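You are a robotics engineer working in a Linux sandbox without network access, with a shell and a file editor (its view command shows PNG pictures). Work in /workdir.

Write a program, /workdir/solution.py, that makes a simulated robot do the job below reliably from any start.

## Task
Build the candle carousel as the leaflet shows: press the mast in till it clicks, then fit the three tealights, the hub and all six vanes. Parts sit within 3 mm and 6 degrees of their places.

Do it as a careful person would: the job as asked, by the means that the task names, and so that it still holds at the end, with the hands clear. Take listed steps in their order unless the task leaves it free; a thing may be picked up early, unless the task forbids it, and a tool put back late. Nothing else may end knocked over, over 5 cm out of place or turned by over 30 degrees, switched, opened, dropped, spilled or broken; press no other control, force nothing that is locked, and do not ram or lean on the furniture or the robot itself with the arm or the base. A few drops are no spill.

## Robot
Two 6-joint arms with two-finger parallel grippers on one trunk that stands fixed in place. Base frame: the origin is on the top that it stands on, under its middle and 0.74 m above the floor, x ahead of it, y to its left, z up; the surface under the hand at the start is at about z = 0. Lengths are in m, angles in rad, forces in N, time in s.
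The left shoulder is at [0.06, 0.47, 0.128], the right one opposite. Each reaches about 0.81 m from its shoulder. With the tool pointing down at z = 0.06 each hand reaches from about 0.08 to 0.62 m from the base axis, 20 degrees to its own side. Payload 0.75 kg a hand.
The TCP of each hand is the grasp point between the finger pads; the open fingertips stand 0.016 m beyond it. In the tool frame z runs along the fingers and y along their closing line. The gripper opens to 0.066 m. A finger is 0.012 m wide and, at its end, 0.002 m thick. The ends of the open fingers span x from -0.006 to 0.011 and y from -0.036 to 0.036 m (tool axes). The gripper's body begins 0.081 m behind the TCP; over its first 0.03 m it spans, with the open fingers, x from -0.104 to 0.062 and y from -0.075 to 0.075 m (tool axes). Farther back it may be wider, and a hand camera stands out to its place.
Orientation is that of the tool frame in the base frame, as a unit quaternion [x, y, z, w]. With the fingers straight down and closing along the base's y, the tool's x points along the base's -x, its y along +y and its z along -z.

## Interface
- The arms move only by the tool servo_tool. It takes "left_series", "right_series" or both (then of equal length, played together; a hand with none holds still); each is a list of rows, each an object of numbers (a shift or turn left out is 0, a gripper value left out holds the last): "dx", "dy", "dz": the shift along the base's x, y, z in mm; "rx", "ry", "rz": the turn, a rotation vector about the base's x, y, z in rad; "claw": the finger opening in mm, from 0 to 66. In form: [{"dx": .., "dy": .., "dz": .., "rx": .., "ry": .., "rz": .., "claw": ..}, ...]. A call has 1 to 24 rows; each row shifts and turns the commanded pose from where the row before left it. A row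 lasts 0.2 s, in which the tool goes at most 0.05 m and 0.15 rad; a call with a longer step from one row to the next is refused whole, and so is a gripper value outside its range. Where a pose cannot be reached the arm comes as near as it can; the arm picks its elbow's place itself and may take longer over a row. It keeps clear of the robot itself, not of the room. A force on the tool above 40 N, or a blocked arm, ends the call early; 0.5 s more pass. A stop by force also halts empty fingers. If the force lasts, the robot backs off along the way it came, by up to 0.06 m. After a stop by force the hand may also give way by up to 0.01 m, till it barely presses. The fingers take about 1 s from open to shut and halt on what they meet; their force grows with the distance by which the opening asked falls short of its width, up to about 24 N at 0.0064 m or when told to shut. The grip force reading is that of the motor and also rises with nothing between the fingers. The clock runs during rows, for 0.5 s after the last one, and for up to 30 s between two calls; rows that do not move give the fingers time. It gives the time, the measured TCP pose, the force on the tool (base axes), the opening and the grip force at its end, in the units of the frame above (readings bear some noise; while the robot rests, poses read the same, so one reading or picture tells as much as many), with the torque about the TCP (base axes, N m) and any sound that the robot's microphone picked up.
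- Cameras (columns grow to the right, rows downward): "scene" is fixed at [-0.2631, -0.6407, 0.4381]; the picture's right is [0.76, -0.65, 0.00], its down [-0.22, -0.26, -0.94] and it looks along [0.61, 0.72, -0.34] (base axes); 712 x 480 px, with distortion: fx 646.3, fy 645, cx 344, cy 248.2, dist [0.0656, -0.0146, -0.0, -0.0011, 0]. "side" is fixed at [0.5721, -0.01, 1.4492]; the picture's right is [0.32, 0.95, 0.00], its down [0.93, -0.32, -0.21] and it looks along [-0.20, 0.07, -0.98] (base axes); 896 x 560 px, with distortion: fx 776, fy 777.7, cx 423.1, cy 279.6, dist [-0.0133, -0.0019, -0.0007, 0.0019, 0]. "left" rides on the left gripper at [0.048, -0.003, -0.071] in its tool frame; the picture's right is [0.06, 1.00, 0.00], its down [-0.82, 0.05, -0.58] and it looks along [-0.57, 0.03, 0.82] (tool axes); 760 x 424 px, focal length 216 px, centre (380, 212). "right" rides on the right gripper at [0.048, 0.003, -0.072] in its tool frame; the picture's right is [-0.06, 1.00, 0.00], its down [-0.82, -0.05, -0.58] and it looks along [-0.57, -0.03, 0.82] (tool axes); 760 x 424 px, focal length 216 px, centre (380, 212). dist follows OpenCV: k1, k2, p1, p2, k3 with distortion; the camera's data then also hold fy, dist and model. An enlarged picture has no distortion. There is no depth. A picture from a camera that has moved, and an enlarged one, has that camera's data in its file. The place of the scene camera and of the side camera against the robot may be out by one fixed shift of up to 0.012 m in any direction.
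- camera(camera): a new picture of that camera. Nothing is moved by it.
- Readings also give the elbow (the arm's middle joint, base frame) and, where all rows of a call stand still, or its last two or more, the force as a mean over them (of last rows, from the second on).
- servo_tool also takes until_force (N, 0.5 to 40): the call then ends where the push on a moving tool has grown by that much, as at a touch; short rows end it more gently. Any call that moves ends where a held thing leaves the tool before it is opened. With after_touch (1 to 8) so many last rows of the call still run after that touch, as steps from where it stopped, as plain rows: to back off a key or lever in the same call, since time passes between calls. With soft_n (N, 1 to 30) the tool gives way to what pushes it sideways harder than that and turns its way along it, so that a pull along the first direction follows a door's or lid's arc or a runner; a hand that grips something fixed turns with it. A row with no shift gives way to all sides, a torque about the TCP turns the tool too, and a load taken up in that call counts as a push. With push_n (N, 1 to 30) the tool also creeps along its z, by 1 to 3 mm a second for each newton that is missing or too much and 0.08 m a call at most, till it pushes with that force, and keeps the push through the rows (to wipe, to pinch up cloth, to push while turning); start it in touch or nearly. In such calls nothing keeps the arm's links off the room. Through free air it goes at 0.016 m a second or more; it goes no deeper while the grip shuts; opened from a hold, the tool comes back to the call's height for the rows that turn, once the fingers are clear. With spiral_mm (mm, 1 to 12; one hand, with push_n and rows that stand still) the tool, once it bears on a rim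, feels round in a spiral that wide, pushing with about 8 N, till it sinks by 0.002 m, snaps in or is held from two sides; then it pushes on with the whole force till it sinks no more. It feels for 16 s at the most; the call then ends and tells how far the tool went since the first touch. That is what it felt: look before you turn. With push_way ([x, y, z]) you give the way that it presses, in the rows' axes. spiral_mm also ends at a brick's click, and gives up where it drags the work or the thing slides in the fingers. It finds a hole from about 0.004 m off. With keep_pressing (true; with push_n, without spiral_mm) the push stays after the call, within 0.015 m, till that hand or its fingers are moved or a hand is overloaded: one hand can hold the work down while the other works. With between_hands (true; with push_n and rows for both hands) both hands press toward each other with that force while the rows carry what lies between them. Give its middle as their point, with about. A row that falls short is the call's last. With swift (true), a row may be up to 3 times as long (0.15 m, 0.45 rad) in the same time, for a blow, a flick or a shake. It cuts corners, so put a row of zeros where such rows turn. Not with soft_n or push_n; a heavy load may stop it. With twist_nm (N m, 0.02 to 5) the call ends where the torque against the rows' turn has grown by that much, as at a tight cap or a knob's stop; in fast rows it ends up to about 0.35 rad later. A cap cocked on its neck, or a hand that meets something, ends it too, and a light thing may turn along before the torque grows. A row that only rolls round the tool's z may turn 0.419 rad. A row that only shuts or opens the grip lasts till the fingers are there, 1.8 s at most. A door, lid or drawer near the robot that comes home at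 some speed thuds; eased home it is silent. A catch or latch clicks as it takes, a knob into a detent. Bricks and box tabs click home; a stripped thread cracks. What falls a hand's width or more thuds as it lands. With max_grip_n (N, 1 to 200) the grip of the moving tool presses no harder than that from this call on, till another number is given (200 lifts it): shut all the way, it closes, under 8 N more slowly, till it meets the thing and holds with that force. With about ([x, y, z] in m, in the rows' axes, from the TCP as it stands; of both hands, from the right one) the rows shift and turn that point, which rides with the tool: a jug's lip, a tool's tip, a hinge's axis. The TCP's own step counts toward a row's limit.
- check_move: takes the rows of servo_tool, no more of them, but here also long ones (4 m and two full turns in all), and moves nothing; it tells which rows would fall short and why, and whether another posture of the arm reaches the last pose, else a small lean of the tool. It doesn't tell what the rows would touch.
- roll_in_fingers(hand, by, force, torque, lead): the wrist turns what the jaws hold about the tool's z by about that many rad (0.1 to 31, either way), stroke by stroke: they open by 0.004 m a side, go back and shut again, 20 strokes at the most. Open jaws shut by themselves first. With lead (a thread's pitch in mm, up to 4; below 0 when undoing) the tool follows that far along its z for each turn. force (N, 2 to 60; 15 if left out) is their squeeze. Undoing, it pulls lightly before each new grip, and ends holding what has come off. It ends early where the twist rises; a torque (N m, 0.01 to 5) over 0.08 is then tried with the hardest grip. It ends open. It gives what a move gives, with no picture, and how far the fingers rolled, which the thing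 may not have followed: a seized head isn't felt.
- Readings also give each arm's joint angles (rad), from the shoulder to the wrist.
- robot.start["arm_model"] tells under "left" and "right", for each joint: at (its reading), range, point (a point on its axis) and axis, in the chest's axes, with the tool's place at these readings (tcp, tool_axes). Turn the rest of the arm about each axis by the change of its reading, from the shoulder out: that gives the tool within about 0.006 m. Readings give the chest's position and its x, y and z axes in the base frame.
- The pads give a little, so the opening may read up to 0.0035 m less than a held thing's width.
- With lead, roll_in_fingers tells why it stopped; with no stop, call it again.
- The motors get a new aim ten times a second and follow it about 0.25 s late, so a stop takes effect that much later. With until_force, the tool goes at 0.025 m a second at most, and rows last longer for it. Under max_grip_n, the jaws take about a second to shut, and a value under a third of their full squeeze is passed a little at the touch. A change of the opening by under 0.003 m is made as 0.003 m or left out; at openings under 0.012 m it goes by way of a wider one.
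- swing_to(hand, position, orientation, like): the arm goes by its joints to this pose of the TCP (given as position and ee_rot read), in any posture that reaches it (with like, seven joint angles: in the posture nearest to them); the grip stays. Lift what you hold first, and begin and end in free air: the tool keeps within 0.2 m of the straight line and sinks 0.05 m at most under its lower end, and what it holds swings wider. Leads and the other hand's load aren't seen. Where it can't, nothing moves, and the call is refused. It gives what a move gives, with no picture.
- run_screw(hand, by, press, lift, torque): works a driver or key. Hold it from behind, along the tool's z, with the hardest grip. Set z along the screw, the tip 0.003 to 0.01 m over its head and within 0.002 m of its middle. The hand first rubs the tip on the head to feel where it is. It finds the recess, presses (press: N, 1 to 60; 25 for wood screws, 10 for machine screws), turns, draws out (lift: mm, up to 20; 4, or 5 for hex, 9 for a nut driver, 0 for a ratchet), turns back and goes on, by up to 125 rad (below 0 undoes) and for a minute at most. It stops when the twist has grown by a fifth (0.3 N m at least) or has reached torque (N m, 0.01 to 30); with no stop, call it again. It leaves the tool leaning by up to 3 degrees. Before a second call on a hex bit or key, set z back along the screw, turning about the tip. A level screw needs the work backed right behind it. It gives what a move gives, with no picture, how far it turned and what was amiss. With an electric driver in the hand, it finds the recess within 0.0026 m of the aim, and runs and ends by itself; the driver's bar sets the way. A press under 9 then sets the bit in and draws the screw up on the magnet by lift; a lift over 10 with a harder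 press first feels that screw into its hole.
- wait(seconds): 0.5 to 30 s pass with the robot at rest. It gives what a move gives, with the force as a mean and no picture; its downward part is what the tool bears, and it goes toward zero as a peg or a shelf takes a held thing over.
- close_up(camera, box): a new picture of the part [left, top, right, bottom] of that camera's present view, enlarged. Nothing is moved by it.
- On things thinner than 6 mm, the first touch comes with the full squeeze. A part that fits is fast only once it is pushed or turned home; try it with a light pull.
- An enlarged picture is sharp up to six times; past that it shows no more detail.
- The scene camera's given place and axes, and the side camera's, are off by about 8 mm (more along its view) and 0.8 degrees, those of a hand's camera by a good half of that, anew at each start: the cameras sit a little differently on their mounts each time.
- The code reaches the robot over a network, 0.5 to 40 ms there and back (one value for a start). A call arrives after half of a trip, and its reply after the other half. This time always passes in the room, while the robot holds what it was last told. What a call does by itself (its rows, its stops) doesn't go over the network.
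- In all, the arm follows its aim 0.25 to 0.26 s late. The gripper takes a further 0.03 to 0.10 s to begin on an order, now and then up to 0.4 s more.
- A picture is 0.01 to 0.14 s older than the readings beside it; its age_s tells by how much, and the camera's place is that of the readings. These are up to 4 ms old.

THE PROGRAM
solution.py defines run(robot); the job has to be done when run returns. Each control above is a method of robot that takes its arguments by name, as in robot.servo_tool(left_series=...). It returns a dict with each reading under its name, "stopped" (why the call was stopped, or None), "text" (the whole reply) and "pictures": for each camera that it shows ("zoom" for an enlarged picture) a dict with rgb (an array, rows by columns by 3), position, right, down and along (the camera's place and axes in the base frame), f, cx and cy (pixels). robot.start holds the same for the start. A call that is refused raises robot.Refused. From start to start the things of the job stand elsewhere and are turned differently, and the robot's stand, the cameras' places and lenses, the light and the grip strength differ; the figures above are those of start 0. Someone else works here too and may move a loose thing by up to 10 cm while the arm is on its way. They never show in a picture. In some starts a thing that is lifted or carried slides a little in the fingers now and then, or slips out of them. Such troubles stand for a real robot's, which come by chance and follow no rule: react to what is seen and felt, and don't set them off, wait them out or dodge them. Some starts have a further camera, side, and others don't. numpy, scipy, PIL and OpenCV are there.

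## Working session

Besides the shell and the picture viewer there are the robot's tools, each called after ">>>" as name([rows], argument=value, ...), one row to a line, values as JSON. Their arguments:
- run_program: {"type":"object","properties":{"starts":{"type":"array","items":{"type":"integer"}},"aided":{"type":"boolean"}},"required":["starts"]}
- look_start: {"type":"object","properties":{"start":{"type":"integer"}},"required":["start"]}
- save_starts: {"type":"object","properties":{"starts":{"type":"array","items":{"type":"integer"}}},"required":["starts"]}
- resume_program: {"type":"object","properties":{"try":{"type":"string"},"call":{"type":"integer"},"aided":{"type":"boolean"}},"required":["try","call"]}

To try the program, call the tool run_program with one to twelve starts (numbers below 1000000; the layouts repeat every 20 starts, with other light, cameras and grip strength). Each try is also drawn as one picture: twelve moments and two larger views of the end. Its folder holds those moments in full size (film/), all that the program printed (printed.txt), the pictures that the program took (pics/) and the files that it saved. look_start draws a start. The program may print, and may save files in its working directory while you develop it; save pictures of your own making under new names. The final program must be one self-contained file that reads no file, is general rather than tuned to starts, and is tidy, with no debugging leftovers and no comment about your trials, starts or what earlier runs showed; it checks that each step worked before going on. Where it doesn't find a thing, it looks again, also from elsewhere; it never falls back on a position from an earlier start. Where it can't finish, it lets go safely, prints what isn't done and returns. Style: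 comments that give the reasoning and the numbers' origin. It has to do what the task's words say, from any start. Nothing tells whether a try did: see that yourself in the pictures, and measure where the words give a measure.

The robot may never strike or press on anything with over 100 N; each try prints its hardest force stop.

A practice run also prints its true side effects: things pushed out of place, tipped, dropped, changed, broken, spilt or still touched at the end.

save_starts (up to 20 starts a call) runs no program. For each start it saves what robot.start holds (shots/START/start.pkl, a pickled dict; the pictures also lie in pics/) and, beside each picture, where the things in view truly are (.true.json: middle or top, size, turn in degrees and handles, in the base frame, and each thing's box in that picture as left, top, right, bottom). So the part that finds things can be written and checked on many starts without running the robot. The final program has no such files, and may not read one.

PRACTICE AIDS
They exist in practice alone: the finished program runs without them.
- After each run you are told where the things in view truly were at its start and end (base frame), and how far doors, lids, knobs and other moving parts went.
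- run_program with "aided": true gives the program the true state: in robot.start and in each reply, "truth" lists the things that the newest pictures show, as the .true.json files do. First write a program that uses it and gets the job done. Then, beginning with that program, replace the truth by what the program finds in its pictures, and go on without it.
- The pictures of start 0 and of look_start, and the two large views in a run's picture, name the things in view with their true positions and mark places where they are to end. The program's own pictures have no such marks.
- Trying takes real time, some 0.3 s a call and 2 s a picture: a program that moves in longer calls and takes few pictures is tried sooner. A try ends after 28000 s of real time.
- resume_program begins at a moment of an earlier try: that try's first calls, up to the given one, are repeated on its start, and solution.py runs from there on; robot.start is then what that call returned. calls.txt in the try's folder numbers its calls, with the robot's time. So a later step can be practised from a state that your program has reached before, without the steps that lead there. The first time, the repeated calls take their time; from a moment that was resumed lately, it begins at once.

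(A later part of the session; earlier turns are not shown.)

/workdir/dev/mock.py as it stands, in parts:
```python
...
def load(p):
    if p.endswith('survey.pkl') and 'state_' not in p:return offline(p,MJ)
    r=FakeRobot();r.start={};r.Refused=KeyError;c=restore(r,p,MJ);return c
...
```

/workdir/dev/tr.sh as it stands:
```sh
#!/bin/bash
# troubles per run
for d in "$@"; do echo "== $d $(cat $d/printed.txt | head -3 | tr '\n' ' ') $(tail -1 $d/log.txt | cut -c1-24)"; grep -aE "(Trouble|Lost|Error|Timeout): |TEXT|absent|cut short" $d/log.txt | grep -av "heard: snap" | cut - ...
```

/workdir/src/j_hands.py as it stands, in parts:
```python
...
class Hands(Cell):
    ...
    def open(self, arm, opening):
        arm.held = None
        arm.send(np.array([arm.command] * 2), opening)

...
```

>>> run_program(starts=[48,49,50,51,52,53,54,55,56,57,58,59], aided=true)

```text
start 48: the program ran to its end; ended at 722 s after 419 calls; force stops 0; side effects: none; picture: runs/025_start48/film.png
truly, at the start (base frame, m): red heart tealight middle [0.312, 0.23, 0.021], turned 159.0 degrees; red heart tealight middle [0.207, 0.019, 0.019], turned 103.0 degrees; red heart tealight middle [0.22, 0.193, 0.021], turned -121.0 degrees; fan hub middle [0.37, 0.357, 0.026], turned 119.0 degrees; petal vane middle [0.191, -0.265, 0.007], turned -111.0 degrees; petal vane middle [0.358, -0.195, 0.029], turned -90.0 degrees; petal vane middle [0.434, -0.174, 0.03], turned 168.0 degrees; petal vane middle [0.191, -0.123, 0.014], turned 148.0 degrees; petal vane middle [0.506, -0.296, 0.018], turned 90.0 degrees; petal vane middle [0.417, -0.376, 0.018], turned -141.0 degrees; brass mast middle [0.443, 0.13, 0.088], turned -90.0 degrees; carousel base middle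 [0.363, -0.02, 0.019], turned -90.0 degrees; teal work board middle [0.373, -0.02, 0.014], turned -90.0 degrees; candle carousel leaflet middle [0.64, -0.02, 0.133], turned -90.0 degrees
truly, at the end (base frame, m): red heart tealight middle [0.388, 0.023, 0.035], turned 149.0 degrees; red heart tealight middle [0.314, -0.019, 0.035], turned -90.0 degrees; red heart tealight middle [0.389, -0.062, 0.035], turned 31.0 degrees; fan hub middle [0.363, -0.02, 0.161], turned -159.0 degrees; petal vane middle [0.353, -0.08, 0.161], turned -99.0 degrees; petal vane middle [0.306, -0.041, 0.161], turned -159.0 degrees; petal vane middle [0.315, 0.019, 0.161], turned 141.0 degrees; petal vane middle [0.411, -0.058, 0.161], turned -39.0 degrees; petal vane middle [0.421, 0.002, 0.161], turned 21.0 degrees; petal vane middle [0.373, 0.041, 0.161], turned 81.0 degrees; brass mast middle [0.363, -0.02, 0.09], turned -86.0 degrees

start 49: the program ran to its end; ended at 11 s after 7 calls; force stops 0; side effects: none; picture: runs/025_start49/film.png
truly, at the start (base frame, m): red heart tealight middle [0.314, 0.326, 0.021], turned -172.0 degrees; red heart tealight middle [0.243, 0.198, 0.021], turned 84.0 degrees; red heart tealight middle [0.263, 0.47, 0.021], turned 111.0 degrees; fan hub middle [0.39, 0.39, 0.026], turned -36.0 degrees; petal vane middle [0.263, -0.155, 0.019], turned -178.0 degrees; petal vane middle [0.358, -0.096, 0.029], turned -90.0 degrees; petal vane middle [0.499, -0.082, 0.019], turned -110.0 degrees; petal vane middle [0.219, -0.287, 0.016], turned -40.0 degrees; petal vane middle [0.365, -0.266, 0.019], turned -67.0 degrees; petal vane middle [0.466, -0.253, 0.019], turned 103.0 degrees; brass mast middle [0.443, 0.23,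 0.088], turned -90.0 degrees; carousel base middle [0.363, 0.08, 0.019], turned -90.0 degrees; teal work board middle [0.373, 0.08, 0.014], turned -90.0 degrees; candle carousel leaflet middle [0.645, 0.054, 0.133], turned -90.0 degrees
truly, at the end (base frame, m): red heart tealight middle [0.314, 0.326, 0.021], turned -172.0 degrees; red heart tealight middle [0.243, 0.198, 0.021], turned 84.0 degrees; red heart tealight middle [0.263, 0.47, 0.021], turned 111.0 degrees; fan hub middle [0.39, 0.39, 0.026], turned -36.0 degrees; petal vane middle [0.263, -0.155, 0.019], turned -178.0 degrees; petal vane middle [0.358, -0.096, 0.029], turned -90.0 degrees; petal vane middle [0.499, -0.082, 0.019], turned -110.0 degrees; petal vane middle [0.219, -0.287, 0.016], turned -40.0 degrees; petal vane middle [0.365, -0.266, 0.019], turned -67.0 degrees; petal vane middle [0.466, -0.253, 0.019], turned 103.0 degrees; brass mast middle [0.443, 0.23, 0.088], turned -90.0 degrees; carousel base middle [0.363, 0.08, 0.019], turned -90.0 degrees; teal work board middle [0.373, 0.08, 0.014], turned -90.0 degrees
Stopped early: a short straight move is out of reach
Not done: 1 of 1 mast(s) not fitted.
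Not done: 3 of 3 tealight(s) not fitted.
Not done: 1 of 1 hub(s) not fitted.
Not done: 6 of 6 vane(s) not fitted.

start 50: the program ran to its end; ended at 14 s after 8 calls; force stops 0; side effects: none; picture: runs/025_start50/film.png
truly, at the start (base frame, m): red heart tealight middle [0.26, 0.397, 0.021], turned -166.0 degrees; red heart tealight middle [0.162, -0.015, 0.012], turned -156.0 degrees; red heart tealight middle [0.203, 0.336, 0.018], turned 30.0 degrees; fan hub middle [0.459, 0.356, 0.026], turned 133.0 degrees; petal vane middle [0.284, -0.084, 0.019], turned -18.0 degrees; petal vane middle [0.447, -0.181, 0.015], turned -52.0 degrees; petal vane middle [0.491, 0.224, 0.019], turned 75.0 degrees; petal vane middle [0.292, -0.347, 0.019], turned -109.0 degrees; petal vane middle [0.342, -0.225, 0.023], turned -82.0 degrees; petal vane middle [0.452, -0.296, 0.019], turned 62.0 degrees; brass mast middle [0.443, 0.18, 0.088], turned -90.0 degrees; carousel base middle [0.363, 0.03, 0.019], turned -90.0 degrees; teal work board middle [0.373, 0.03, 0.014], turned -90.0 degrees; candle carousel leaflet middle [0.64, 0.03, 0.133], turned -90.0 degrees
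truly, at the end (base frame, m): red heart tealight middle [0.26, 0.397, 0.021], turned -166.0 degrees; red heart tealight middle [0.162, -0.015, 0.012], turned -156.0 degrees; red heart tealight middle [0.203, 0.336, 0.018], turned 30.0 degrees; fan hub middle [0.459, 0.356, 0.026], turned 133.0 degrees; petal vane middle [0.284, -0.084, 0.019], turned -18.0 degrees; petal vane middle [0.447, -0.181, 0.015], turned -52.0 degrees; petal vane middle [0.491, 0.224, 0.019], turned 75.0 degrees; petal vane middle [0.292, -0.347, 0.019], turned -109.0 degrees; petal vane middle [0.342, -0.225, 0.023], turned -82.0 degrees; petal vane middle [0.452, -0.296, 0.019], turned 62.0 degrees; brass mast middle [0.443, 0.18, 0.088], turned -90.0 degrees
Stopped early: a short straight move is out of reach
Not done: 1 of 1 mast(s) not fitted.
Not done: 3 of 3 tealight(s) not fitted.
Not done: 1 of 1 hub(s) not fitted.
Not done: 6 of 6 vane(s) not fitted.

start 51: the program ran to its end; ended at 795 s after 496 calls; force stops 0; side effects: none; picture: runs/025_start51/film.png
truly, at the start (base frame, m): red heart tealight middle [0.22, 0.034, 0.021], turned -121.0 degrees; red heart tealight middle [0.207, -0.034, 0.019], turned 144.0 degrees; red heart tealight middle [0.268, 0.32, 0.021], turned 42.0 degrees; fan hub middle [0.467, 0.288, 0.026], turned 25.0 degrees; petal vane middle [0.162, -0.294, 0.011], turned 144.0 degrees; petal vane middle [0.387, -0.208, 0.019], turned -3.0 degrees; petal vane middle [0.498, -0.183, 0.019], turned -64.0 degrees; petal vane middle [0.208, -0.379, 0.014], turned 146.0 degrees; petal vane middle [0.404, -0.383, 0.018], turned -3.0 degrees; petal vane middle [0.483, -0.298, 0.019], turned 135.0 degrees; brass mast middle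 [0.443, 0.13, 0.088], turned -90.0 degrees; carousel base middle [0.363, -0.02, 0.019], turned -90.0 degrees; teal work board middle [0.373, -0.02, 0.014], turned -90.0 degrees; candle carousel leaflet middle [0.646, -0.008, 0.133], turned -89.0 degrees
truly, at the end (base frame, m): red heart tealight middle [0.389, -0.063, 0.035], turned 30.0 degrees; red heart tealight middle [0.313, -0.02, 0.035], turned -90.0 degrees; red heart tealight middle [0.388, 0.022, 0.035], turned 150.0 degrees; fan hub middle [0.363, -0.02, 0.161], turned 156.0 degrees; petal vane middle [0.413, 0.016, 0.161], turned 36.0 degrees; petal vane middle [0.313, -0.055, 0.161], turned -144.0 degrees; petal vane middle [0.307, 0.005, 0.161], turned 156.0 degrees; petal vane middle [0.369, -0.081, 0.161], turned -84.0 degrees; petal vane middle [0.357, 0.041, 0.161], turned 96.0 degrees; petal vane middle [0.419, -0.045, 0.161], turned -24.0 degrees; brass mast middle [0.363, -0.02, 0.09], turned -88.0 degrees

start 52: the program ran to its end; ended at 703 s after 414 calls; force stops 0; side effects: none; picture: runs/025_start52/film.png
truly, at the start (base frame, m): red heart tealight middle [0.201, 0.192, 0.017], turned -84.0 degrees; red heart tealight middle [0.23, 0.031, 0.021], turned 94.0 degrees; red heart tealight middle [0.293, 0.327, 0.021], turned -54.0 degrees; fan hub middle [0.473, 0.203, 0.026], turned -167.0 degrees; petal vane middle [0.188, -0.094, 0.016], turned 110.0 degrees; petal vane middle [0.425, -0.209, 0.019], turned -27.0 degrees; petal vane middle [0.465, -0.154, 0.023], turned 159.0 degrees; petal vane middle [0.209, -0.33, 0.014], turned 161.0 degrees; petal vane middle [0.426, -0.367, 0.019], turned 86.0 degrees; petal vane middle [0.486, -0.412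, 0.014], turned -106.0 degrees; brass mast middle [0.443, 0.13, 0.088], turned -90.0 degrees; carousel base middle [0.363, -0.02, 0.019], turned -90.0 degrees; teal work board middle [0.373, -0.02, 0.014], turned -90.0 degrees; candle carousel leaflet middle [0.651, -0.021, 0.133], turned -90.0 degrees
truly, at the end (base frame, m): red heart tealight middle [0.314, -0.02, 0.035], turned -90.0 degrees; red heart tealight middle [0.388, 0.023, 0.035], turned 150.0 degrees; red heart tealight middle [0.389, -0.063, 0.035], turned 30.0 degrees; fan hub middle [0.363, -0.02, 0.161], turned -148.0 degrees; petal vane middle [0.361, 0.041, 0.161], turned 92.0 degrees; petal vane middle [0.309, 0.009, 0.161], turned 152.0 degrees; petal vane middle [0.31, -0.052, 0.161], turned -148.0 degrees; petal vane middle [0.417, -0.049, 0.161], turned -28.0 degrees; petal vane middle [0.365, -0.082, 0.161], turned -88.0 degrees; petal vane middle [0.415, 0.012, 0.161], turned 32.0 degrees; brass mast middle [0.363, -0.02, 0.09], turned -87.0 degrees

start 53: the program ran to its end; ended at 641 s after 391 calls; force stops 0; side effects: none; picture: runs/025_start53/film.png
truly, at the start (base frame, m): red heart tealight middle [0.204, 0.257, 0.018], turned 175.0 degrees; red heart tealight middle [0.116, 0.147, 0.012], turned -18.0 degrees; red heart tealight middle [0.26, 0.141, 0.021], turned -170.0 degrees; fan hub middle [0.456, 0.3, 0.026], turned -105.0 degrees; petal vane middle [0.204, -0.344, 0.012], turned -138.0 degrees; petal vane middle [0.358, -0.195, 0.029], turned -90.0 degrees; petal vane middle [0.436, -0.168, 0.029], turned -104.0 degrees; petal vane middle [0.2, -0.235, 0.012], turned -34.0 degrees; petal vane middle [0.358, -0.32, 0.029],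 turned -90.0 degrees; petal vane middle [0.445, -0.279, 0.02], turned -82.0 degrees; brass mast middle [0.443, 0.13, 0.088], turned -90.0 degrees; carousel base middle [0.363, -0.02, 0.019], turned -90.0 degrees; teal work board middle [0.373, -0.02, 0.014], turned -90.0 degrees; candle carousel leaflet middle [0.641, -0.022, 0.133], turned -90.0 degrees
truly, at the end (base frame, m): red heart tealight middle [0.389, -0.063, 0.035], turned 31.0 degrees; red heart tealight middle [0.388, 0.023, 0.035], turned 149.0 degrees; red heart tealight middle [0.312, -0.019, 0.035], turned -91.0 degrees; fan hub middle [0.363, -0.02, 0.161], turned 99.0 degrees; petal vane middle [0.372, -0.081, 0.161], turned -81.0 degrees; petal vane middle [0.411, 0.018, 0.161], turned 39.0 degrees; petal vane middle [0.42, -0.042, 0.161], turned -21.0 degrees; petal vane middle [0.306, 0.002, 0.161], turned 159.0 degrees; petal vane middle [0.315, -0.058, 0.161], turned -141.0 degrees; petal vane middle [0.354, 0.041, 0.161], turned 99.0 degrees; brass mast middle [0.363, -0.02, 0.09], turned -85.0 degrees

start 54: the program ran to its end; ended at 803 s after 463 calls; force stops 0; side effects: none; picture: runs/025_start54/film.png
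truly, at the start (base frame, m): red heart tealight middle [0.233, 0.32, 0.021], turned 32.0 degrees; red heart tealight middle [0.164, -0.07, 0.021], turned -171.0 degrees; red heart tealight middle [0.159, 0.17, 0.02], turned 34.0 degrees; fan hub middle [0.425, 0.175, 0.026], turned -167.0 degrees; petal vane middle [0.159, -0.306, 0.01], turned 69.0 degrees; petal vane middle [0.308, -0.246, 0.029], turned -90.0 degrees; petal vane middle [0.387, -0.191, 0.021], turned -4.0 degrees; petal vane middle [0.26, -0.437, 0.015], turned 99.0 degrees; petal vane middle [0.468, -0.311, 0.019], turned 168.0 degrees; petal vane middle [0.38, -0.415, 0.019], turned -134.0 degrees; brass mast middle [0.393, 0.08, 0.088], turned -90.0 degrees; carousel base middle [0.313, -0.07, 0.019], turned -90.0 degrees; teal work board middle [0.323, -0.07, 0.014], turned -90.0 degrees; candle carousel leaflet middle [0.603, -0.059, 0.133], turned -90.0 degrees
truly, at the end (base frame, m): red heart tealight middle [0.338, -0.113, 0.035], turned 30.0 degrees; red heart tealight middle [0.262, -0.069, 0.035], turned -90.0 degrees; red heart tealight middle [0.338, -0.026, 0.035], turned 150.0 degrees; fan hub middle [0.313, -0.07, 0.161], turned 24.0 degrees; petal vane middle [0.306, -0.131, 0.161], turned -96.0 degrees; petal vane middle [0.256, -0.094, 0.161], turned -156.0 degrees; petal vane middle [0.369, -0.045, 0.161], turned 24.0 degrees; petal vane middle [0.362, -0.106, 0.161], turned -36.0 degrees; petal vane middle [0.32, -0.009, 0.161], turned 84.0 degrees; petal vane middle [0.263, -0.034, 0.161], turned 144.0 degrees; brass mast middle [0.313, -0.07, 0.09], turned -86.0 degrees; carousel base middle [0.313, -0.07, 0.019], turned -90.0 degrees; teal work board middle [0.323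, -0.07, 0.014], turned -90.0 degrees

start 55: the program ran to its end; ended at 727 s after 408 calls; force stops 0; side effects: none; picture: runs/025_start55/film.png
truly, at the start (base frame, m): red heart tealight middle [0.237, 0.24, 0.021], turned 18.0 degrees; red heart tealight middle [0.233, 0.002, 0.021], turned -135.0 degrees; red heart tealight middle [0.305, 0.12, 0.021], turned -97.0 degrees; fan hub middle [0.411, 0.323, 0.026], turned 88.0 degrees; petal vane middle [0.225, -0.088, 0.02], turned 58.0 degrees; petal vane middle [0.428, 0.206, 0.018], turned 73.0 degrees; petal vane middle [0.502, -0.225, 0.019], turned -99.0 degrees; petal vane middle [0.179, -0.224, 0.008], turned -125.0 degrees; petal vane middle [0.311, -0.37, 0.019], turned 119.0 degrees; petal vane middle [0.438, -0.421, 0.014], turned -89.0 degrees; brass mast middle [0.443, 0.13, 0.088], turned -90.0 degrees; carousel base middle [0.363, -0.02, 0.019], turned -90.0 degrees; teal work board middle [0.373, -0.02, 0.014], turned -90.0 degrees; candle carousel leaflet middle [0.648, -0.029, 0.133], turned -90.0 degrees
truly, at the end (base frame, m): red heart tealight middle [0.389, -0.063, 0.035], turned 30.0 degrees; red heart tealight middle [0.389, 0.023, 0.035], turned 150.0 degrees; red heart tealight middle [0.312, -0.021, 0.035], turned -90.0 degrees; fan hub middle [0.363, -0.02, 0.161], turned -147.0 degrees; petal vane middle [0.309, 0.008, 0.161], turned 153.0 degrees; petal vane middle [0.415, 0.014, 0.161], turned 33.0 degrees; petal vane middle [0.36, 0.042, 0.161], turned 93.0 degrees; petal vane middle [0.366, -0.081, 0.161], turned -87.0 degrees; petal vane middle [0.418, -0.048, 0.161], turned -27.0 degrees; petal vane middle [0.312, -0.053, 0.161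], turned -147.0 degrees; brass mast middle [0.363, -0.02, 0.09], turned -88.0 degrees

start 56: the program ran to its end; ended at 702 s after 437 calls; force stops 0; side effects: none; picture: runs/025_start56/film.png
truly, at the start (base frame, m): red heart tealight middle [0.22, 0.023, 0.021], turned -108.0 degrees; red heart tealight middle [0.253, 0.453, 0.021], turned -26.0 degrees; red heart tealight middle [0.307, 0.231, 0.021], turned -178.0 degrees; fan hub middle [0.488, 0.31, 0.026], turned 12.0 degrees; petal vane middle [0.283, -0.102, 0.017], turned 3.0 degrees; petal vane middle [0.397, -0.069, 0.018], turned 107.0 degrees; petal vane middle [0.465, -0.07, 0.019], turned 87.0 degrees; petal vane middle [0.271, -0.198, 0.029], turned 144.0 degrees; petal vane middle [0.339, -0.323, 0.014], turned -104.0 degrees; petal vane middle [0.475, -0.194, 0.019], turned 120.0 degrees; brass mast middle [0.443, 0.23, 0.088], turned -90.0 degrees; carousel base middle [0.363, 0.08, 0.019], turned -90.0 degrees; teal work board middle [0.373, 0.08, 0.014], turned -90.0 degrees; candle carousel leaflet middle [0.644, -0.017, 0.133], turned -91.0 degrees
truly, at the end (base frame, m): red heart tealight middle [0.313, 0.081, 0.035], turned -90.0 degrees; red heart tealight middle [0.389, 0.036, 0.035], turned 30.0 degrees; red heart tealight middle [0.389, 0.123, 0.035], turned 151.0 degrees; fan hub middle [0.363, 0.08, 0.161], turned 89.0 degrees; petal vane middle [0.31, 0.111, 0.161], turned 149.0 degrees; petal vane middle [0.416, 0.048, 0.161], turned -31.0 degrees; petal vane middle [0.417, 0.11, 0.161], turned 29.0 degrees; petal vane middle [0.309, 0.05, 0.161], turned -151.0 degrees; petal vane middle [0.364, 0.141, 0.161], turned 89.0 degrees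; petal vane middle [0.362, 0.018, 0.161], turned -91.0 degrees; brass mast middle [0.363, 0.08, 0.09], turned 143.0 degrees; carousel base middle [0.363, 0.08, 0.019], turned -90.0 degrees; teal work board middle [0.373, 0.08, 0.014], turned -90.0 degrees

start 57: the program ran to its end; ended at 646 s after 379 calls; force stops 0; side effects: none; picture: runs/025_start57/film.png
truly, at the start (base frame, m): red heart tealight middle [0.248, 0.265, 0.021], turned 141.0 degrees; red heart tealight middle [0.264, 0.36, 0.021], turned 72.0 degrees; red heart tealight middle [0.153, 0.243, 0.018], turned 89.0 degrees; fan hub middle [0.327, 0.253, 0.026], turned -90.0 degrees; petal vane middle [0.11, -0.003, 0.011], turned 154.0 degrees; petal vane middle [0.308, -0.195, 0.029], turned -90.0 degrees; petal vane middle [0.454, 0.111, 0.019], turned -91.0 degrees; petal vane middle [0.199, -0.335, 0.019], turned 142.0 degrees; petal vane middle [0.387, -0.287, 0.03], turned 17.0 degrees; petal vane middle [0.407, -0.394, 0.014], turned -148.0 degrees; brass mast middle [0.393, 0.13, 0.088], turned -90.0 degrees; carousel base middle [0.313, -0.02, 0.019], turned -90.0 degrees; teal work board middle [0.323, -0.02, 0.014], turned -90.0 degrees; candle carousel leaflet middle [0.59, -0.02, 0.133], turned -90.0 degrees
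truly, at the end (base frame, m): red heart tealight middle [0.263, -0.02, 0.035], turned -90.0 degrees; red heart tealight middle [0.339, -0.062, 0.035], turned 30.0 degrees; red heart tealight middle [0.338, 0.023, 0.035], turned 151.0 degrees; fan hub middle [0.313, -0.02, 0.161], turned 153.0 degrees; petal vane middle [0.31, 0.041, 0.161], turned 93.0 degrees; petal vane middle [0.368, -0.048, 0.161], turned -27.0 degrees; petal vane middle [0.316, -0.082, 0.161], turned -87.0 degrees; petal vane middle [0.259, 0.008, 0.161], turned 153.0 degrees; petal vane middle [0.261, -0.053, 0.161], turned -147.0 degrees; petal vane middle [0.365, 0.013, 0.161], turned 33.0 degrees; brass mast middle [0.313, -0.02, 0.09], turned -32.0 degrees

start 58: the program ran to its end; ended at 750 s after 424 calls; force stops 0; side effects: none; picture: runs/025_start58/film.png
truly, at the start (base frame, m): red heart tealight middle [0.241, -0.042, 0.021], turned 110.0 degrees; red heart tealight middle [0.279, 0.146, 0.021], turned -112.0 degrees; red heart tealight middle [0.22, 0.252, 0.021], turned 146.0 degrees; fan hub middle [0.431, 0.258, 0.026], turned -77.0 degrees; petal vane middle [0.167, -0.214, 0.01], turned 138.0 degrees; petal vane middle [0.489, -0.094, 0.019], turned 56.0 degrees; petal vane middle [0.432, -0.227, 0.02], turned -34.0 degrees; petal vane middle [0.206, -0.126, 0.012], turned -15.0 degrees; petal vane middle [0.485, -0.353, 0.018], turned 82.0 degrees; petal vane middle [0.38, -0.388, 0.015], turned 62.0 degrees; brass mast middle [0.443, 0.13, 0.088], turned -90.0 degrees; carousel base middle [0.363, -0.02, 0.019], turned -90.0 degrees; teal work board middle [0.373, -0.02, 0.014], turned -90.0 degrees; candle carousel leaflet middle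 [0.64, -0.02, 0.133], turned -90.0 degrees
truly, at the end (base frame, m): red heart tealight middle [0.313, -0.02, 0.035], turned -90.0 degrees; red heart tealight middle [0.389, 0.024, 0.035], turned 150.0 degrees; red heart tealight middle [0.389, -0.063, 0.035], turned 30.0 degrees; fan hub middle [0.363, -0.02, 0.161], turned 118.0 degrees; petal vane middle [0.302, -0.017, 0.161], turned 178.0 degrees; petal vane middle [0.424, -0.022, 0.161], turned -2.0 degrees; petal vane middle [0.335, 0.035, 0.161], turned 118.0 degrees; petal vane middle [0.33, -0.072, 0.161], turned -122.0 degrees; petal vane middle [0.396, 0.032, 0.161], turned 58.0 degrees; petal vane middle [0.391, -0.074, 0.161], turned -62.0 degrees; brass mast middle [0.363, -0.02, 0.09], turned -85.0 degrees

start 59: the program ran to its end; ended at 604 s after 364 calls; force stops 0; side effects: none; picture: runs/025_start59/film.png
truly, at the start (base frame, m): red heart tealight middle [0.208, 0.091, 0.02], turned 26.0 degrees; red heart tealight middle [0.287, 0.144, 0.021], turned -167.0 degrees; red heart tealight middle [0.199, 0.238, 0.017], turned 114.0 degrees; fan hub middle [0.43, 0.249, 0.026], turned -99.0 degrees; petal vane middle [0.266, -0.17, 0.017], turned -103.0 degrees; petal vane middle [0.349, -0.173, 0.029], turned -107.0 degrees; petal vane middle [0.477, -0.199, 0.019], turned -120.0 degrees; petal vane middle [0.269, -0.333, 0.018], turned 15.0 degrees; petal vane middle [0.358, -0.32, 0.029], turned -90.0 degrees; petal vane middle [0.454, -0.343, 0.019], turned 78.0 degrees; brass mast middle [0.443, 0.13, 0.088], turned -90.0 degrees; carousel base middle [0.363, -0.02, 0.019], turned -90.0 degrees; teal work board middle [0.373, -0.02, 0.014], turned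 -90.0 degrees; candle carousel leaflet middle [0.648, 0.026, 0.133], turned -90.0 degrees
truly, at the end (base frame, m): red heart tealight middle [0.389, 0.022, 0.035], turned 150.0 degrees; red heart tealight middle [0.312, -0.02, 0.035], turned -90.0 degrees; red heart tealight middle [0.389, -0.062, 0.035], turned 31.0 degrees; fan hub middle [0.363, -0.02, 0.161], turned 36.0 degrees; petal vane middle [0.413, 0.016, 0.161], turned 36.0 degrees; petal vane middle [0.307, 0.006, 0.161], turned 156.0 degrees; petal vane middle [0.357, 0.042, 0.161], turned 96.0 degrees; petal vane middle [0.313, -0.056, 0.161], turned -144.0 degrees; petal vane middle [0.369, -0.081, 0.161], turned -84.0 degrees; petal vane middle [0.419, -0.045, 0.161], turned -25.0 degrees; brass mast middle [0.363, -0.02, 0.09], turned -86.0 degrees
```

```bash
cd /workdir; exec 2>&1; dev/tr.sh runs/025_*; cat runs/025_start49/calls.txt | cut -c1-260; cat runs/025_start50/calls.txt | cut -c1-200; python3 - <<'E'
import pickle,glob,numpy as np
np.set_printoptions(precision=2,suppress=True,linewidth=200)
for k in sorted(int(p.split('/')[1]) for p in glob.glob('shots/*/start.pkl')):
    s=pickle.load(open(f'shots/{k}/start.pkl','rb'))
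    print(k,*[(np.array(s[a+'_position']),np.array(s[a+'_joint angles'])[[0,1,3,4,5,6]]) for a in('left','right')])
E
```

```text
== runs/025_start48   419   722 real 1282.440
      1 <run_path>.Lost: the vane is not where it was
== runs/025_start49 Stopped early: a short straight move is out of reach Not done: 1 of 1 mast(s) not fitted. Not done: 3 of 3 tealight(s) not fitted.     7    11 real 12.58396
== runs/025_start50 Stopped early: a short straight move is out of reach Not done: 1 of 1 mast(s) not fitted. Not done: 3 of 3 tealight(s) not fitted.     8    14 real 16.24841
== runs/025_start51   496   795 real 1395.305
      1  278   466 cut short clock: 466.1
      1     raise Trouble("a move was cut short: %s" % (reply["stopped"] or "out of reach"))
      1 <run_path>.Trouble: a move was cut short: out of reach
      1  286   475 cut short clock: 474.7
      1     raise Trouble("a move was cut short: %s" % (reply["stopped"] or "out of reach"))
      1 <run_path>.Trouble: a move was cut short: out of reach
      1  293   482 cut short clock: 482.5
      1     raise Trouble("a move was cut short: %s" % (reply["stopped"] or "out of reach"))
      1 <run_path>.Trouble: a move was cut short: out of reach
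      1  298   488 cut short clock: 488.4
      1     raise Trouble("a move was cut short: %s" % (reply["stopped"] or "out of reach"))
      1 <run_path>.Trouble: a move was cut short: out of reach
      1  305   496 cut short clock: 496.0
      1     raise Trouble("a move was cut short: %s" % (reply["stopped"] or "out of reach"))
== runs/025_start52   414   703 real 1290.157
== runs/025_start53   391   641 real 1148.724
== runs/025_start54   463   804 real 1423.623
      1  395   665 TEXT heard: thud
      1 <run_path>.Lost: the vane is not where it was
      2 <run_path>.Trouble: the hub has turned
== runs/025_start55   408   727 real 1262.330
== runs/025_start56   437   702 real 1231.781
== runs/025_start57   379   646 real 1147.784
      1 <run_path>.Trouble: the fingers missed the vane
      2 <run_path>.Lost: the vane is not where it was
== runs/025_start58   424   750 real 1295.242
== runs/025_start59   364   604 real 1059.562
      1 <run_path>.Lost: the vane is not where it was
1 0.8 s swing_to
2 1.7 s servo_tool
3 3.2 s servo_tool
4 3.2 s camera
5 4.0 s swing_to
6 6.8 s servo_tool
7 11.3 s servo_tool
1 0.8 s swing_to
2 1.7 s servo_tool
3 3.0 s servo_tool
4 3.0 s camera
5 3.7 s swing_to
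6 6.6 s servo_tool
7 12.9 s servo_tool
8 14.1 s servo_tool
0 (array([0.34, 0.25, 0.27]), array([0.68, 0.01, 1.43, 0.  , 1.72, 0.67])) (array([ 0.34, -0.09,  0.22]), array([0.93, 0.41, 1.02, 0.  , 1.73, 0.93]))
1 (array([0.29, 0.01, 0.22]), array([1.11, 0.67, 0.58, 0.  , 1.91, 1.1 ])) (array([ 0.33, -0.34,  0.28]), array([ 0.43, -0.18,  1.61, -0.  ,  1.73,  0.43]))
2 (array([0.34, 0.11, 0.22]), array([0.92, 0.35, 1.1 , 0.  , 1.7 , 0.92])) (array([ 0.32, -0.14,  0.22]), array([0.9 , 0.22, 1.3 , 0.  , 1.64, 0.89]))
3 (array([0.36, 0.22, 0.22]), array([ 0.71,  0.11,  1.45, -0.  ,  1.6 ,  0.7 ])) (array([ 0.34, -0.11,  0.22]), array([0.92, 0.36, 1.1 , 0.  , 1.7 , 0.92]))
4 (array([0.35, 0.07, 0.22]), array([0.95, 0.55, 0.79, 0.  , 1.82, 0.95])) (array([ 0.31, -0.17,  0.26]), array([0.88, 0.13, 1.31, 0.  , 1.71, 0.88]))
5 (array([0.32, 0.15, 0.22]), array([0.89, 0.18, 1.35, 0.  , 1.62, 0.88])) (array([ 0.28, -0.07,  0.28]), array([1.07, 0.42, 0.82, 0.  , 1.92, 1.06]))
6 (array([0.34, 0.24, 0.22]), array([0.69, 0.03, 1.54, 0.  , 1.58, 0.68])) (array([ 0.29, -0.02,  0.22]), array([1.1 , 0.57, 0.75, 0.  , 1.84, 1.09]))
7 (array([0.34, 0.08, 0.22]), array([0.94, 0.48, 0.91, 0.  , 1.77, 0.94])) (array([ 0.34, -0.24,  0.25]), array([0.68, 0.01, 1.49, 0.  , 1.66, 0.68]))
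8 (array([0.28, 0.08, 0.27]), array([1.06, 0.36, 0.93, 0.  , 1.87, 1.06])) (array([ 0.31, -0.16,  0.22]), array([0.88, 0.14, 1.41, 0.  , 1.61, 0.88]))
9 (array([0.33, 0.26, 0.28]), array([ 0.67, -0.02,  1.42,  0.  ,  1.76,  0.67])) (array([ 0.28, -0.05,  0.26]), array([1.08, 0.51, 0.74, 0.  , 1.91, 1.08]))
10 (array([0.31, 0.28, 0.3 ]), array([ 0.65, -0.12,  1.47, -0.  ,  1.8 ,  0.65])) (array([ 0.29, -0.01,  0.22]), array([1.11, 0.68, 0.56, 0.  , 1.92, 1.11]))
11 (array([0.34, 0.08, 0.22]), array([0.94, 0.47, 0.93, 0.  , 1.76, 0.94])) (array([ 0.29, -0.2 ,  0.32]), array([0.86, 0.03, 1.23, 0.  , 1.9 , 0.86]))
12 (array([0.32, 0.15, 0.22]), array([0.89, 0.2 , 1.32, 0.  , 1.63, 0.89])) (array([ 0.31, -0.16,  0.28]), array([0.88, 0.17, 1.18, 0.  , 1.81, 0.87]))
13 (array([0.35, 0.07, 0.22]), array([0.95, 0.52, 0.84, 0.  , 1.8 , 0.94])) (array([ 0.32, -0.16,  0.26]), array([0.88, 0.17, 1.23, 0.  , 1.75, 0.88]))
14 (array([0.34, 0.1 , 0.22]), array([0.93, 0.4 , 1.04, 0.  , 1.72, 0.92])) (array([ 0.42, -0.31,  0.22]), array([0.42, 0.12, 1.43, 0.  , 1.6 , 0.41]))
15 (array([0.34, 0.08, 0.24]), array([0.94, 0.48, 0.84, 0.  , 1.84, 0.93])) (array([ 0.36, -0.2 ,  0.22]), array([0.72, 0.17, 1.37, 0.  , 1.62, 0.72]))
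16 (array([0.33, 0.12, 0.22]), array([0.91, 0.31, 1.17, 0.  , 1.68, 0.9 ])) (array([ 0.32, -0.16,  0.22]), array([0.89, 0.15, 1.39, 0.  , 1.61, 0.88]))
17 (array([0.34, 0.24, 0.22]), array([ 0.68,  0.02,  1.56, -0.  ,  1.58,  0.68])) (array([ 0.35, -0.03,  0.22]), array([0.98, 0.78, 0.37, 0.  , 2.01, 0.98]))
18 (array([0.28, 0.05, 0.27]), array([1.08, 0.54, 0.64, 0.  , 1.98, 1.08])) (array([ 0.3 , -0.18,  0.28]), array([0.87, 0.11, 1.26, 0.  , 1.78, 0.87]))
19 (array([0.34, 0.1 , 0.22]), array([0.93, 0.41, 1.03, 0.  , 1.73, 0.92])) (array([ 0.32, -0.15,  0.22]), array([0.89, 0.18, 1.36, 0.  , 1.62, 0.88]))
```

```bash
cd /workdir; exec 2>&1; cat runs/025_start49/log.txt | head; ls runs/025_start49 runs/025_start49/pics; grep -a -A16 -m1 "cut short" runs/025_start51/log.txt | cut -c1-260; grep -a -B8 -m1 "cut short" runs/025_start51/log.txt | cut -c1-200
```

```text
   7    11 real 12.583961248397827 cpu 1.380968781
runs/025_start49:
calls.txt
film
film.png
log.txt
pics
printed.txt
solution.py

runs/025_start49/pics:
000_left.json
000_left.png
000_right.json
000_right.png
000_scene.json
000_scene.png
000_side.json
000_side.png
004_left.json
004_left.png
 278   466 cut short clock: 466.1
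left_position: [0.3614, -0.0249, 0.2153]
left_ee_rot: [0.694, -0.675, 0.189, 0.164]
left_contact_force: [1.8, -2.0, -2.0]
left_wrist_torque: [-0.02, -0.07, 0.02]
left_opening: 0.0248
left_finger_force: 0.0
left_joint angles: [0.937, 0.501, 0.0, 0.979, 0.272, 1.234, 2.499]
left_elbow: [0.1762, 0.312, 0.363]
right_position: [0.1945, -0.3358, 0.0394]
right_ee_rot: [0.251, 0.94, 0.194, -0.124]
right_contact_force: [0.6, -0.8, 2.8]
right_wrist_torque: [0.0, 0.11, 0.1]
right_opening: 0.0208
right_finger_force: 0.0
right_joint angles: [0.293, -0.335, 0.0, 2.695, 0.616, 0.89, 0.394]
right None
 272   457    view 57 ERR [-0.8 -0.2 -0.7] yaw 0.3 tilt 1.2/2 true [-10.   0. 161.] 93
 272   457 refit vane share 0.93 180 [-0.22  0.31  0.99  0.03 -0.53 -0.01]
 272   457    view 58 ERR [-0.5 -0.5 -1. ] yaw 0.3 tilt 2.7/3 true [ -7. -61. 162.] -87
 272   457 off seat vane [1.06 0.54] [-0.22  0.31  0.99  0.03 -0.53 -0.01]
 272   457 STATE vane3 call 272
 272   457 PLAN vane [-210.8  -273.29   10.64] r w5 lean28 c0.96 -> MEET(r w5 lean93 c0.93) l w9 lean29 c1.02 on hub yaw -27 spin 0
 274   462 refit vane share 0.96 224 [-0.18 -0.22 -0.04  0.78 -0.85  0.19]
 274   462    view 59 ERR [-0.1  0.3 -0.2] yaw 0.4 tilt 160.2/159 true [-211. -274.   11.] 144
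 278   466 cut short clock: 466.1
```

>>> save_starts(starts=[49,50,69,70,89,90,109,110])

```text
shots/49: start.pkl, pics/000_scene.true.json, pics/000_right.true.json, pics/000_left.true.json, pics/000_side.true.json
shots/50: start.pkl, pics/000_scene.true.json, pics/000_right.true.json, pics/000_left.true.json, pics/000_side.true.json
shots/69: start.pkl, pics/000_scene.true.json, pics/000_right.true.json, pics/000_left.true.json, pics/000_side.true.json
shots/70: start.pkl, pics/000_scene.true.json, pics/000_right.true.json, pics/000_left.true.json, pics/000_side.true.json
shots/89: start.pkl, pics/000_scene.true.json, pics/000_right.true.json, pics/000_left.true.json, pics/000_side.true.json
shots/90: start.pkl, pics/000_scene.true.json, pics/000_right.true.json, pics/000_left.true.json, pics/000_side.true.json
shots/109: start.pkl, pics/000_scene.true.json, pics/000_right.true.json, pics/000_left.true.json, pics/000_side.true.json
shots/110: start.pkl, pics/000_scene.true.json, pics/000_right.true.json, pics/000_left.true.json, pics/000_side.true.json
```

```bash
cd /workdir; exec 2>&1; python3 - <<'E'
import pickle,glob,numpy as np
np.set_printoptions(precision=2,suppress=True,linewidth=200)
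for k in (9,49,69,89,109,10,50,70,90,110):
    s=pickle.load(open(f'shots/{k}/start.pkl','rb'))
    print(k,*[(np.array(s[a+'_position']),np.array(s[a+'_joint angles'])[[0,1,3,4,5,6]]) for a in('left','right')])
E
grep -a -B3 -A3 "TROUBLE" runs/025_start51/log.txt | head -20 | cut -c1-200; grep -a -E "cut short|PLAN|DELIVER" runs/025_start51/log.txt | sed -n '14,50p' | cut -c1-200
```

```text
9 (array([0.33, 0.26, 0.28]), array([ 0.67, -0.02,  1.42,  0.  ,  1.76,  0.67])) (array([ 0.28, -0.05,  0.26]), array([1.08, 0.51, 0.74, 0.  , 1.91, 1.08]))
49 (array([0.34, 0.25, 0.22]), array([ 0.68, -0.01,  1.59,  0.  ,  1.57,  0.67])) (array([ 0.35, -0.04,  0.22]), array([0.98, 0.77, 0.39, 0.  , 2.  , 0.98]))
69 (array([0.34, 0.25, 0.22]), array([0.68, 0.  , 1.58, 0.  , 1.57, 0.68])) (array([ 0.35, -0.07,  0.22]), array([0.95, 0.51, 0.85, 0.  , 1.8 , 0.94]))
89 (array([0.36, 0.31, 0.22]), array([ 0.48, -0.06,  1.66,  0.  ,  1.56,  0.48])) (array([ 0.29, -0.02,  0.22]), array([1.1 , 0.62, 0.66, 0.  , 1.88, 1.1 ]))
109 (array([0.3 , 0.19, 0.28]), array([0.86, 0.05, 1.33, 0.  , 1.78, 0.86])) (array([ 0.35, -0.05,  0.22]), array([0.97, 0.65, 0.62, 0.  , 1.9 , 0.96]))
10 (array([0.31, 0.28, 0.3 ]), array([ 0.65, -0.12,  1.47, -0.  ,  1.8 ,  0.65])) (array([ 0.29, -0.01,  0.22]), array([1.11, 0.68, 0.56, 0.  , 1.92, 1.11]))
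50 (array([0.27, 0.23, 0.33]), array([ 0.85, -0.06,  1.29,  0.  ,  1.93,  0.85])) (array([ 0.29, -0.01,  0.22]), array([1.11, 0.68, 0.56, 0.  , 1.92, 1.11]))
70 (array([0.28, 0.22, 0.31]), array([ 0.85, -0.04,  1.35,  0.  ,  1.85,  0.85])) (array([ 0.35, -0.05,  0.22]), array([0.96, 0.63, 0.64, 0.  , 1.88, 0.96]))
90 (array([0.27, 0.22, 0.31]), array([ 0.85, -0.06,  1.35,  0.  ,  1.86,  0.85])) (array([ 0.29, -0.01,  0.22]), array([1.11, 0.68, 0.56, 0.  , 1.92, 1.11]))
110 (array([0.3 , 0.29, 0.32]), array([ 0.64, -0.13,  1.41, -0.  ,  1.87,  0.64])) (array([ 0.29, -0.04,  0.26]), array([1.08, 0.55, 0.66, 0.  , 1.96, 1.08]))
right_finger_force: 0.0
right_joint angles: [0.293, -0.335, 0.0, 2.695, 0.616, 0.89, 0.394]
right None
 279   467 TROUBLE Traceback (most recent call last):
  File "solution.py", line 1031, in go
    self.follow(self.spare_big_joints(self.line(goal, step), point), **options)
    ~~~~~~~~~~~^^^^^^^^^^^^^^^^^^^^^^^^^^^^^^^^^^^^^^^^^^^^^^^^^^^^^^^^^^^^^^^^
--
right_finger_force: 0.1
right_joint angles: [0.293, -0.351, 0.0, 2.7, 0.621, 0.885, 0.382]
right_el None
 287   475 TROUBLE Traceback (most recent call last):
  File "solution.py", line 1031, in go
    self.follow(self.spare_big_joints(self.line(goal, step), point), **options)
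    ~~~~~~~~~~~^^^^^^^^^^^^^^^^^^^^^^^^^^^^^^^^^^^^^^^^^^^^^^^^^^^^^^^^^^^^^^^^
--
right_finger_force: 0.2
right_joint angles: [0.283, -0.351, 0.0, 2.698, 0.62, 0.894, 0.374]
r None
 294   483 TROUBLE Traceback (most recent call last):
 183   292 PLAN vane [ 125.57 -164.06   19.11] r w2 lean50 c0.55 -> MEET(r w2 lean57 c0.78) l w9 lean16 c0.59 on hub yaw 92 spin 0
 194   308 DELIVER vane r w2 lean-1 c0.00 -> MEET(r w2 lean57 c0.78) l w9 lean16 c0.59 on hub yaw 92 spin 0
 211   351 DELIVER vane l w9 lean-1 c0.00 -> l w9 lean16 c0.42 on hub yaw 92 spin 0
 225   375 PLAN vane [ 109.9  -278.08   19.61] r w2 lean50 c0.64 -> MEET(r w2 lean45 c0.95) l w9 lean29 c0.77 on hub yaw -28 spin 0
 235   394 DELIVER vane r w2 lean-1 c0.00 -> MEET(r w2 lean45 c0.95) l w9 lean29 c0.77 on hub yaw -28 spin 0
 249   424 DELIVER vane l w9 lean-1 c0.00 -> l w9 lean29 c0.42 on hub yaw -88 spin 0
 272   457 PLAN vane [-210.8  -273.29   10.64] r w5 lean28 c0.96 -> MEET(r w5 lean93 c0.93) l w9 lean29 c1.02 on hub yaw -27 spin 0
 278   466 cut short clock: 466.1
    raise Trouble("a move was cut short: %s" % (reply["stopped"] or "out of reach"))
<run_path>.Trouble: a move was cut short: out of reach
 279   467 PLAN vane [-211.02 -273.58   10.46] r w5 lean28 c0.98 -> MEET(r w5 lean93 c0.93) l w9 lean29 c1.02 on hub yaw -27 spin 0
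 286   475 cut short clock: 474.7
    raise Trouble("a move was cut short: %s" % (reply["stopped"] or "out of reach"))
<run_path>.Trouble: a move was cut short: out of reach
 287   475 PLAN vane [-211.09 -273.69   10.23] r w5 lean28 c0.99 -> MEET(r w5 lean93 c0.93) l w9 lean29 c1.02 on hub yaw -27 spin 0
 293   482 cut short clock: 482.5
    raise Trouble("a move was cut short: %s" % (reply["stopped"] or "out of reach"))
<run_path>.Trouble: a move was cut short: out of reach
 294   483 PLAN vane [-211.07 -273.54   10.1 ] r w5 lean29 c1.01 -> MEET(r w5 lean93 c0.93) l w9 lean29 c1.02 on hub yaw -27 spin 0
 298   488 cut short clock: 488.4
    raise Trouble("a move was cut short: %s" % (reply["stopped"] or "out of reach"))
<run_path>.Trouble: a move was cut short: out of reach
 299   489 PLAN vane [-211.19 -273.6    10.22] r w5 lean29 c1.02 -> MEET(r w5 lean93 c0.93) l w9 lean29 c1.02 on hub yaw -27 spin 0
 305   496 cut short clock: 496.0
    raise Trouble("a move was cut short: %s" % (reply["stopped"] or "out of reach"))
<run_path>.Trouble: a move was cut short: out of reach
 306   497 PLAN vane [-211.13 -273.61   10.07] r w5 lean29 c1.02 -> MEET(r w5 lean93 c0.93) l w9 lean29 c1.02 on hub yaw -27 spin 0
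 312   504 cut short clock: 503.5
    raise Trouble("a move was cut short: %s" % (reply["stopped"] or "out of reach"))
<run_path>.Trouble: a move was cut short: out of reach
 313   504 PLAN vane [-211.14 -273.28    9.24] r w5 lean29 c1.07 -> MEET(r w5 lean93 c0.93) l w9 lean29 c1.02 on hub yaw -27 spin 0
 317   509 cut short clock: 509.2
    raise Trouble("a move was cut short: %s" % (reply["stopped"] or "out of reach"))
<run_path>.Trouble: a move was cut short: out of reach
 318   510 PLAN vane [-210.97 -273.58    9.83] r w5 lean29 c1.03 -> MEET(r w5 lean93 c0.93) l w9 lean29 c1.02 on hub yaw -27 spin 0
 322   515 cut short clock: 515.0
    raise Trouble("a move was cut short: %s" % (reply["stopped"] or "out of reach"))
```

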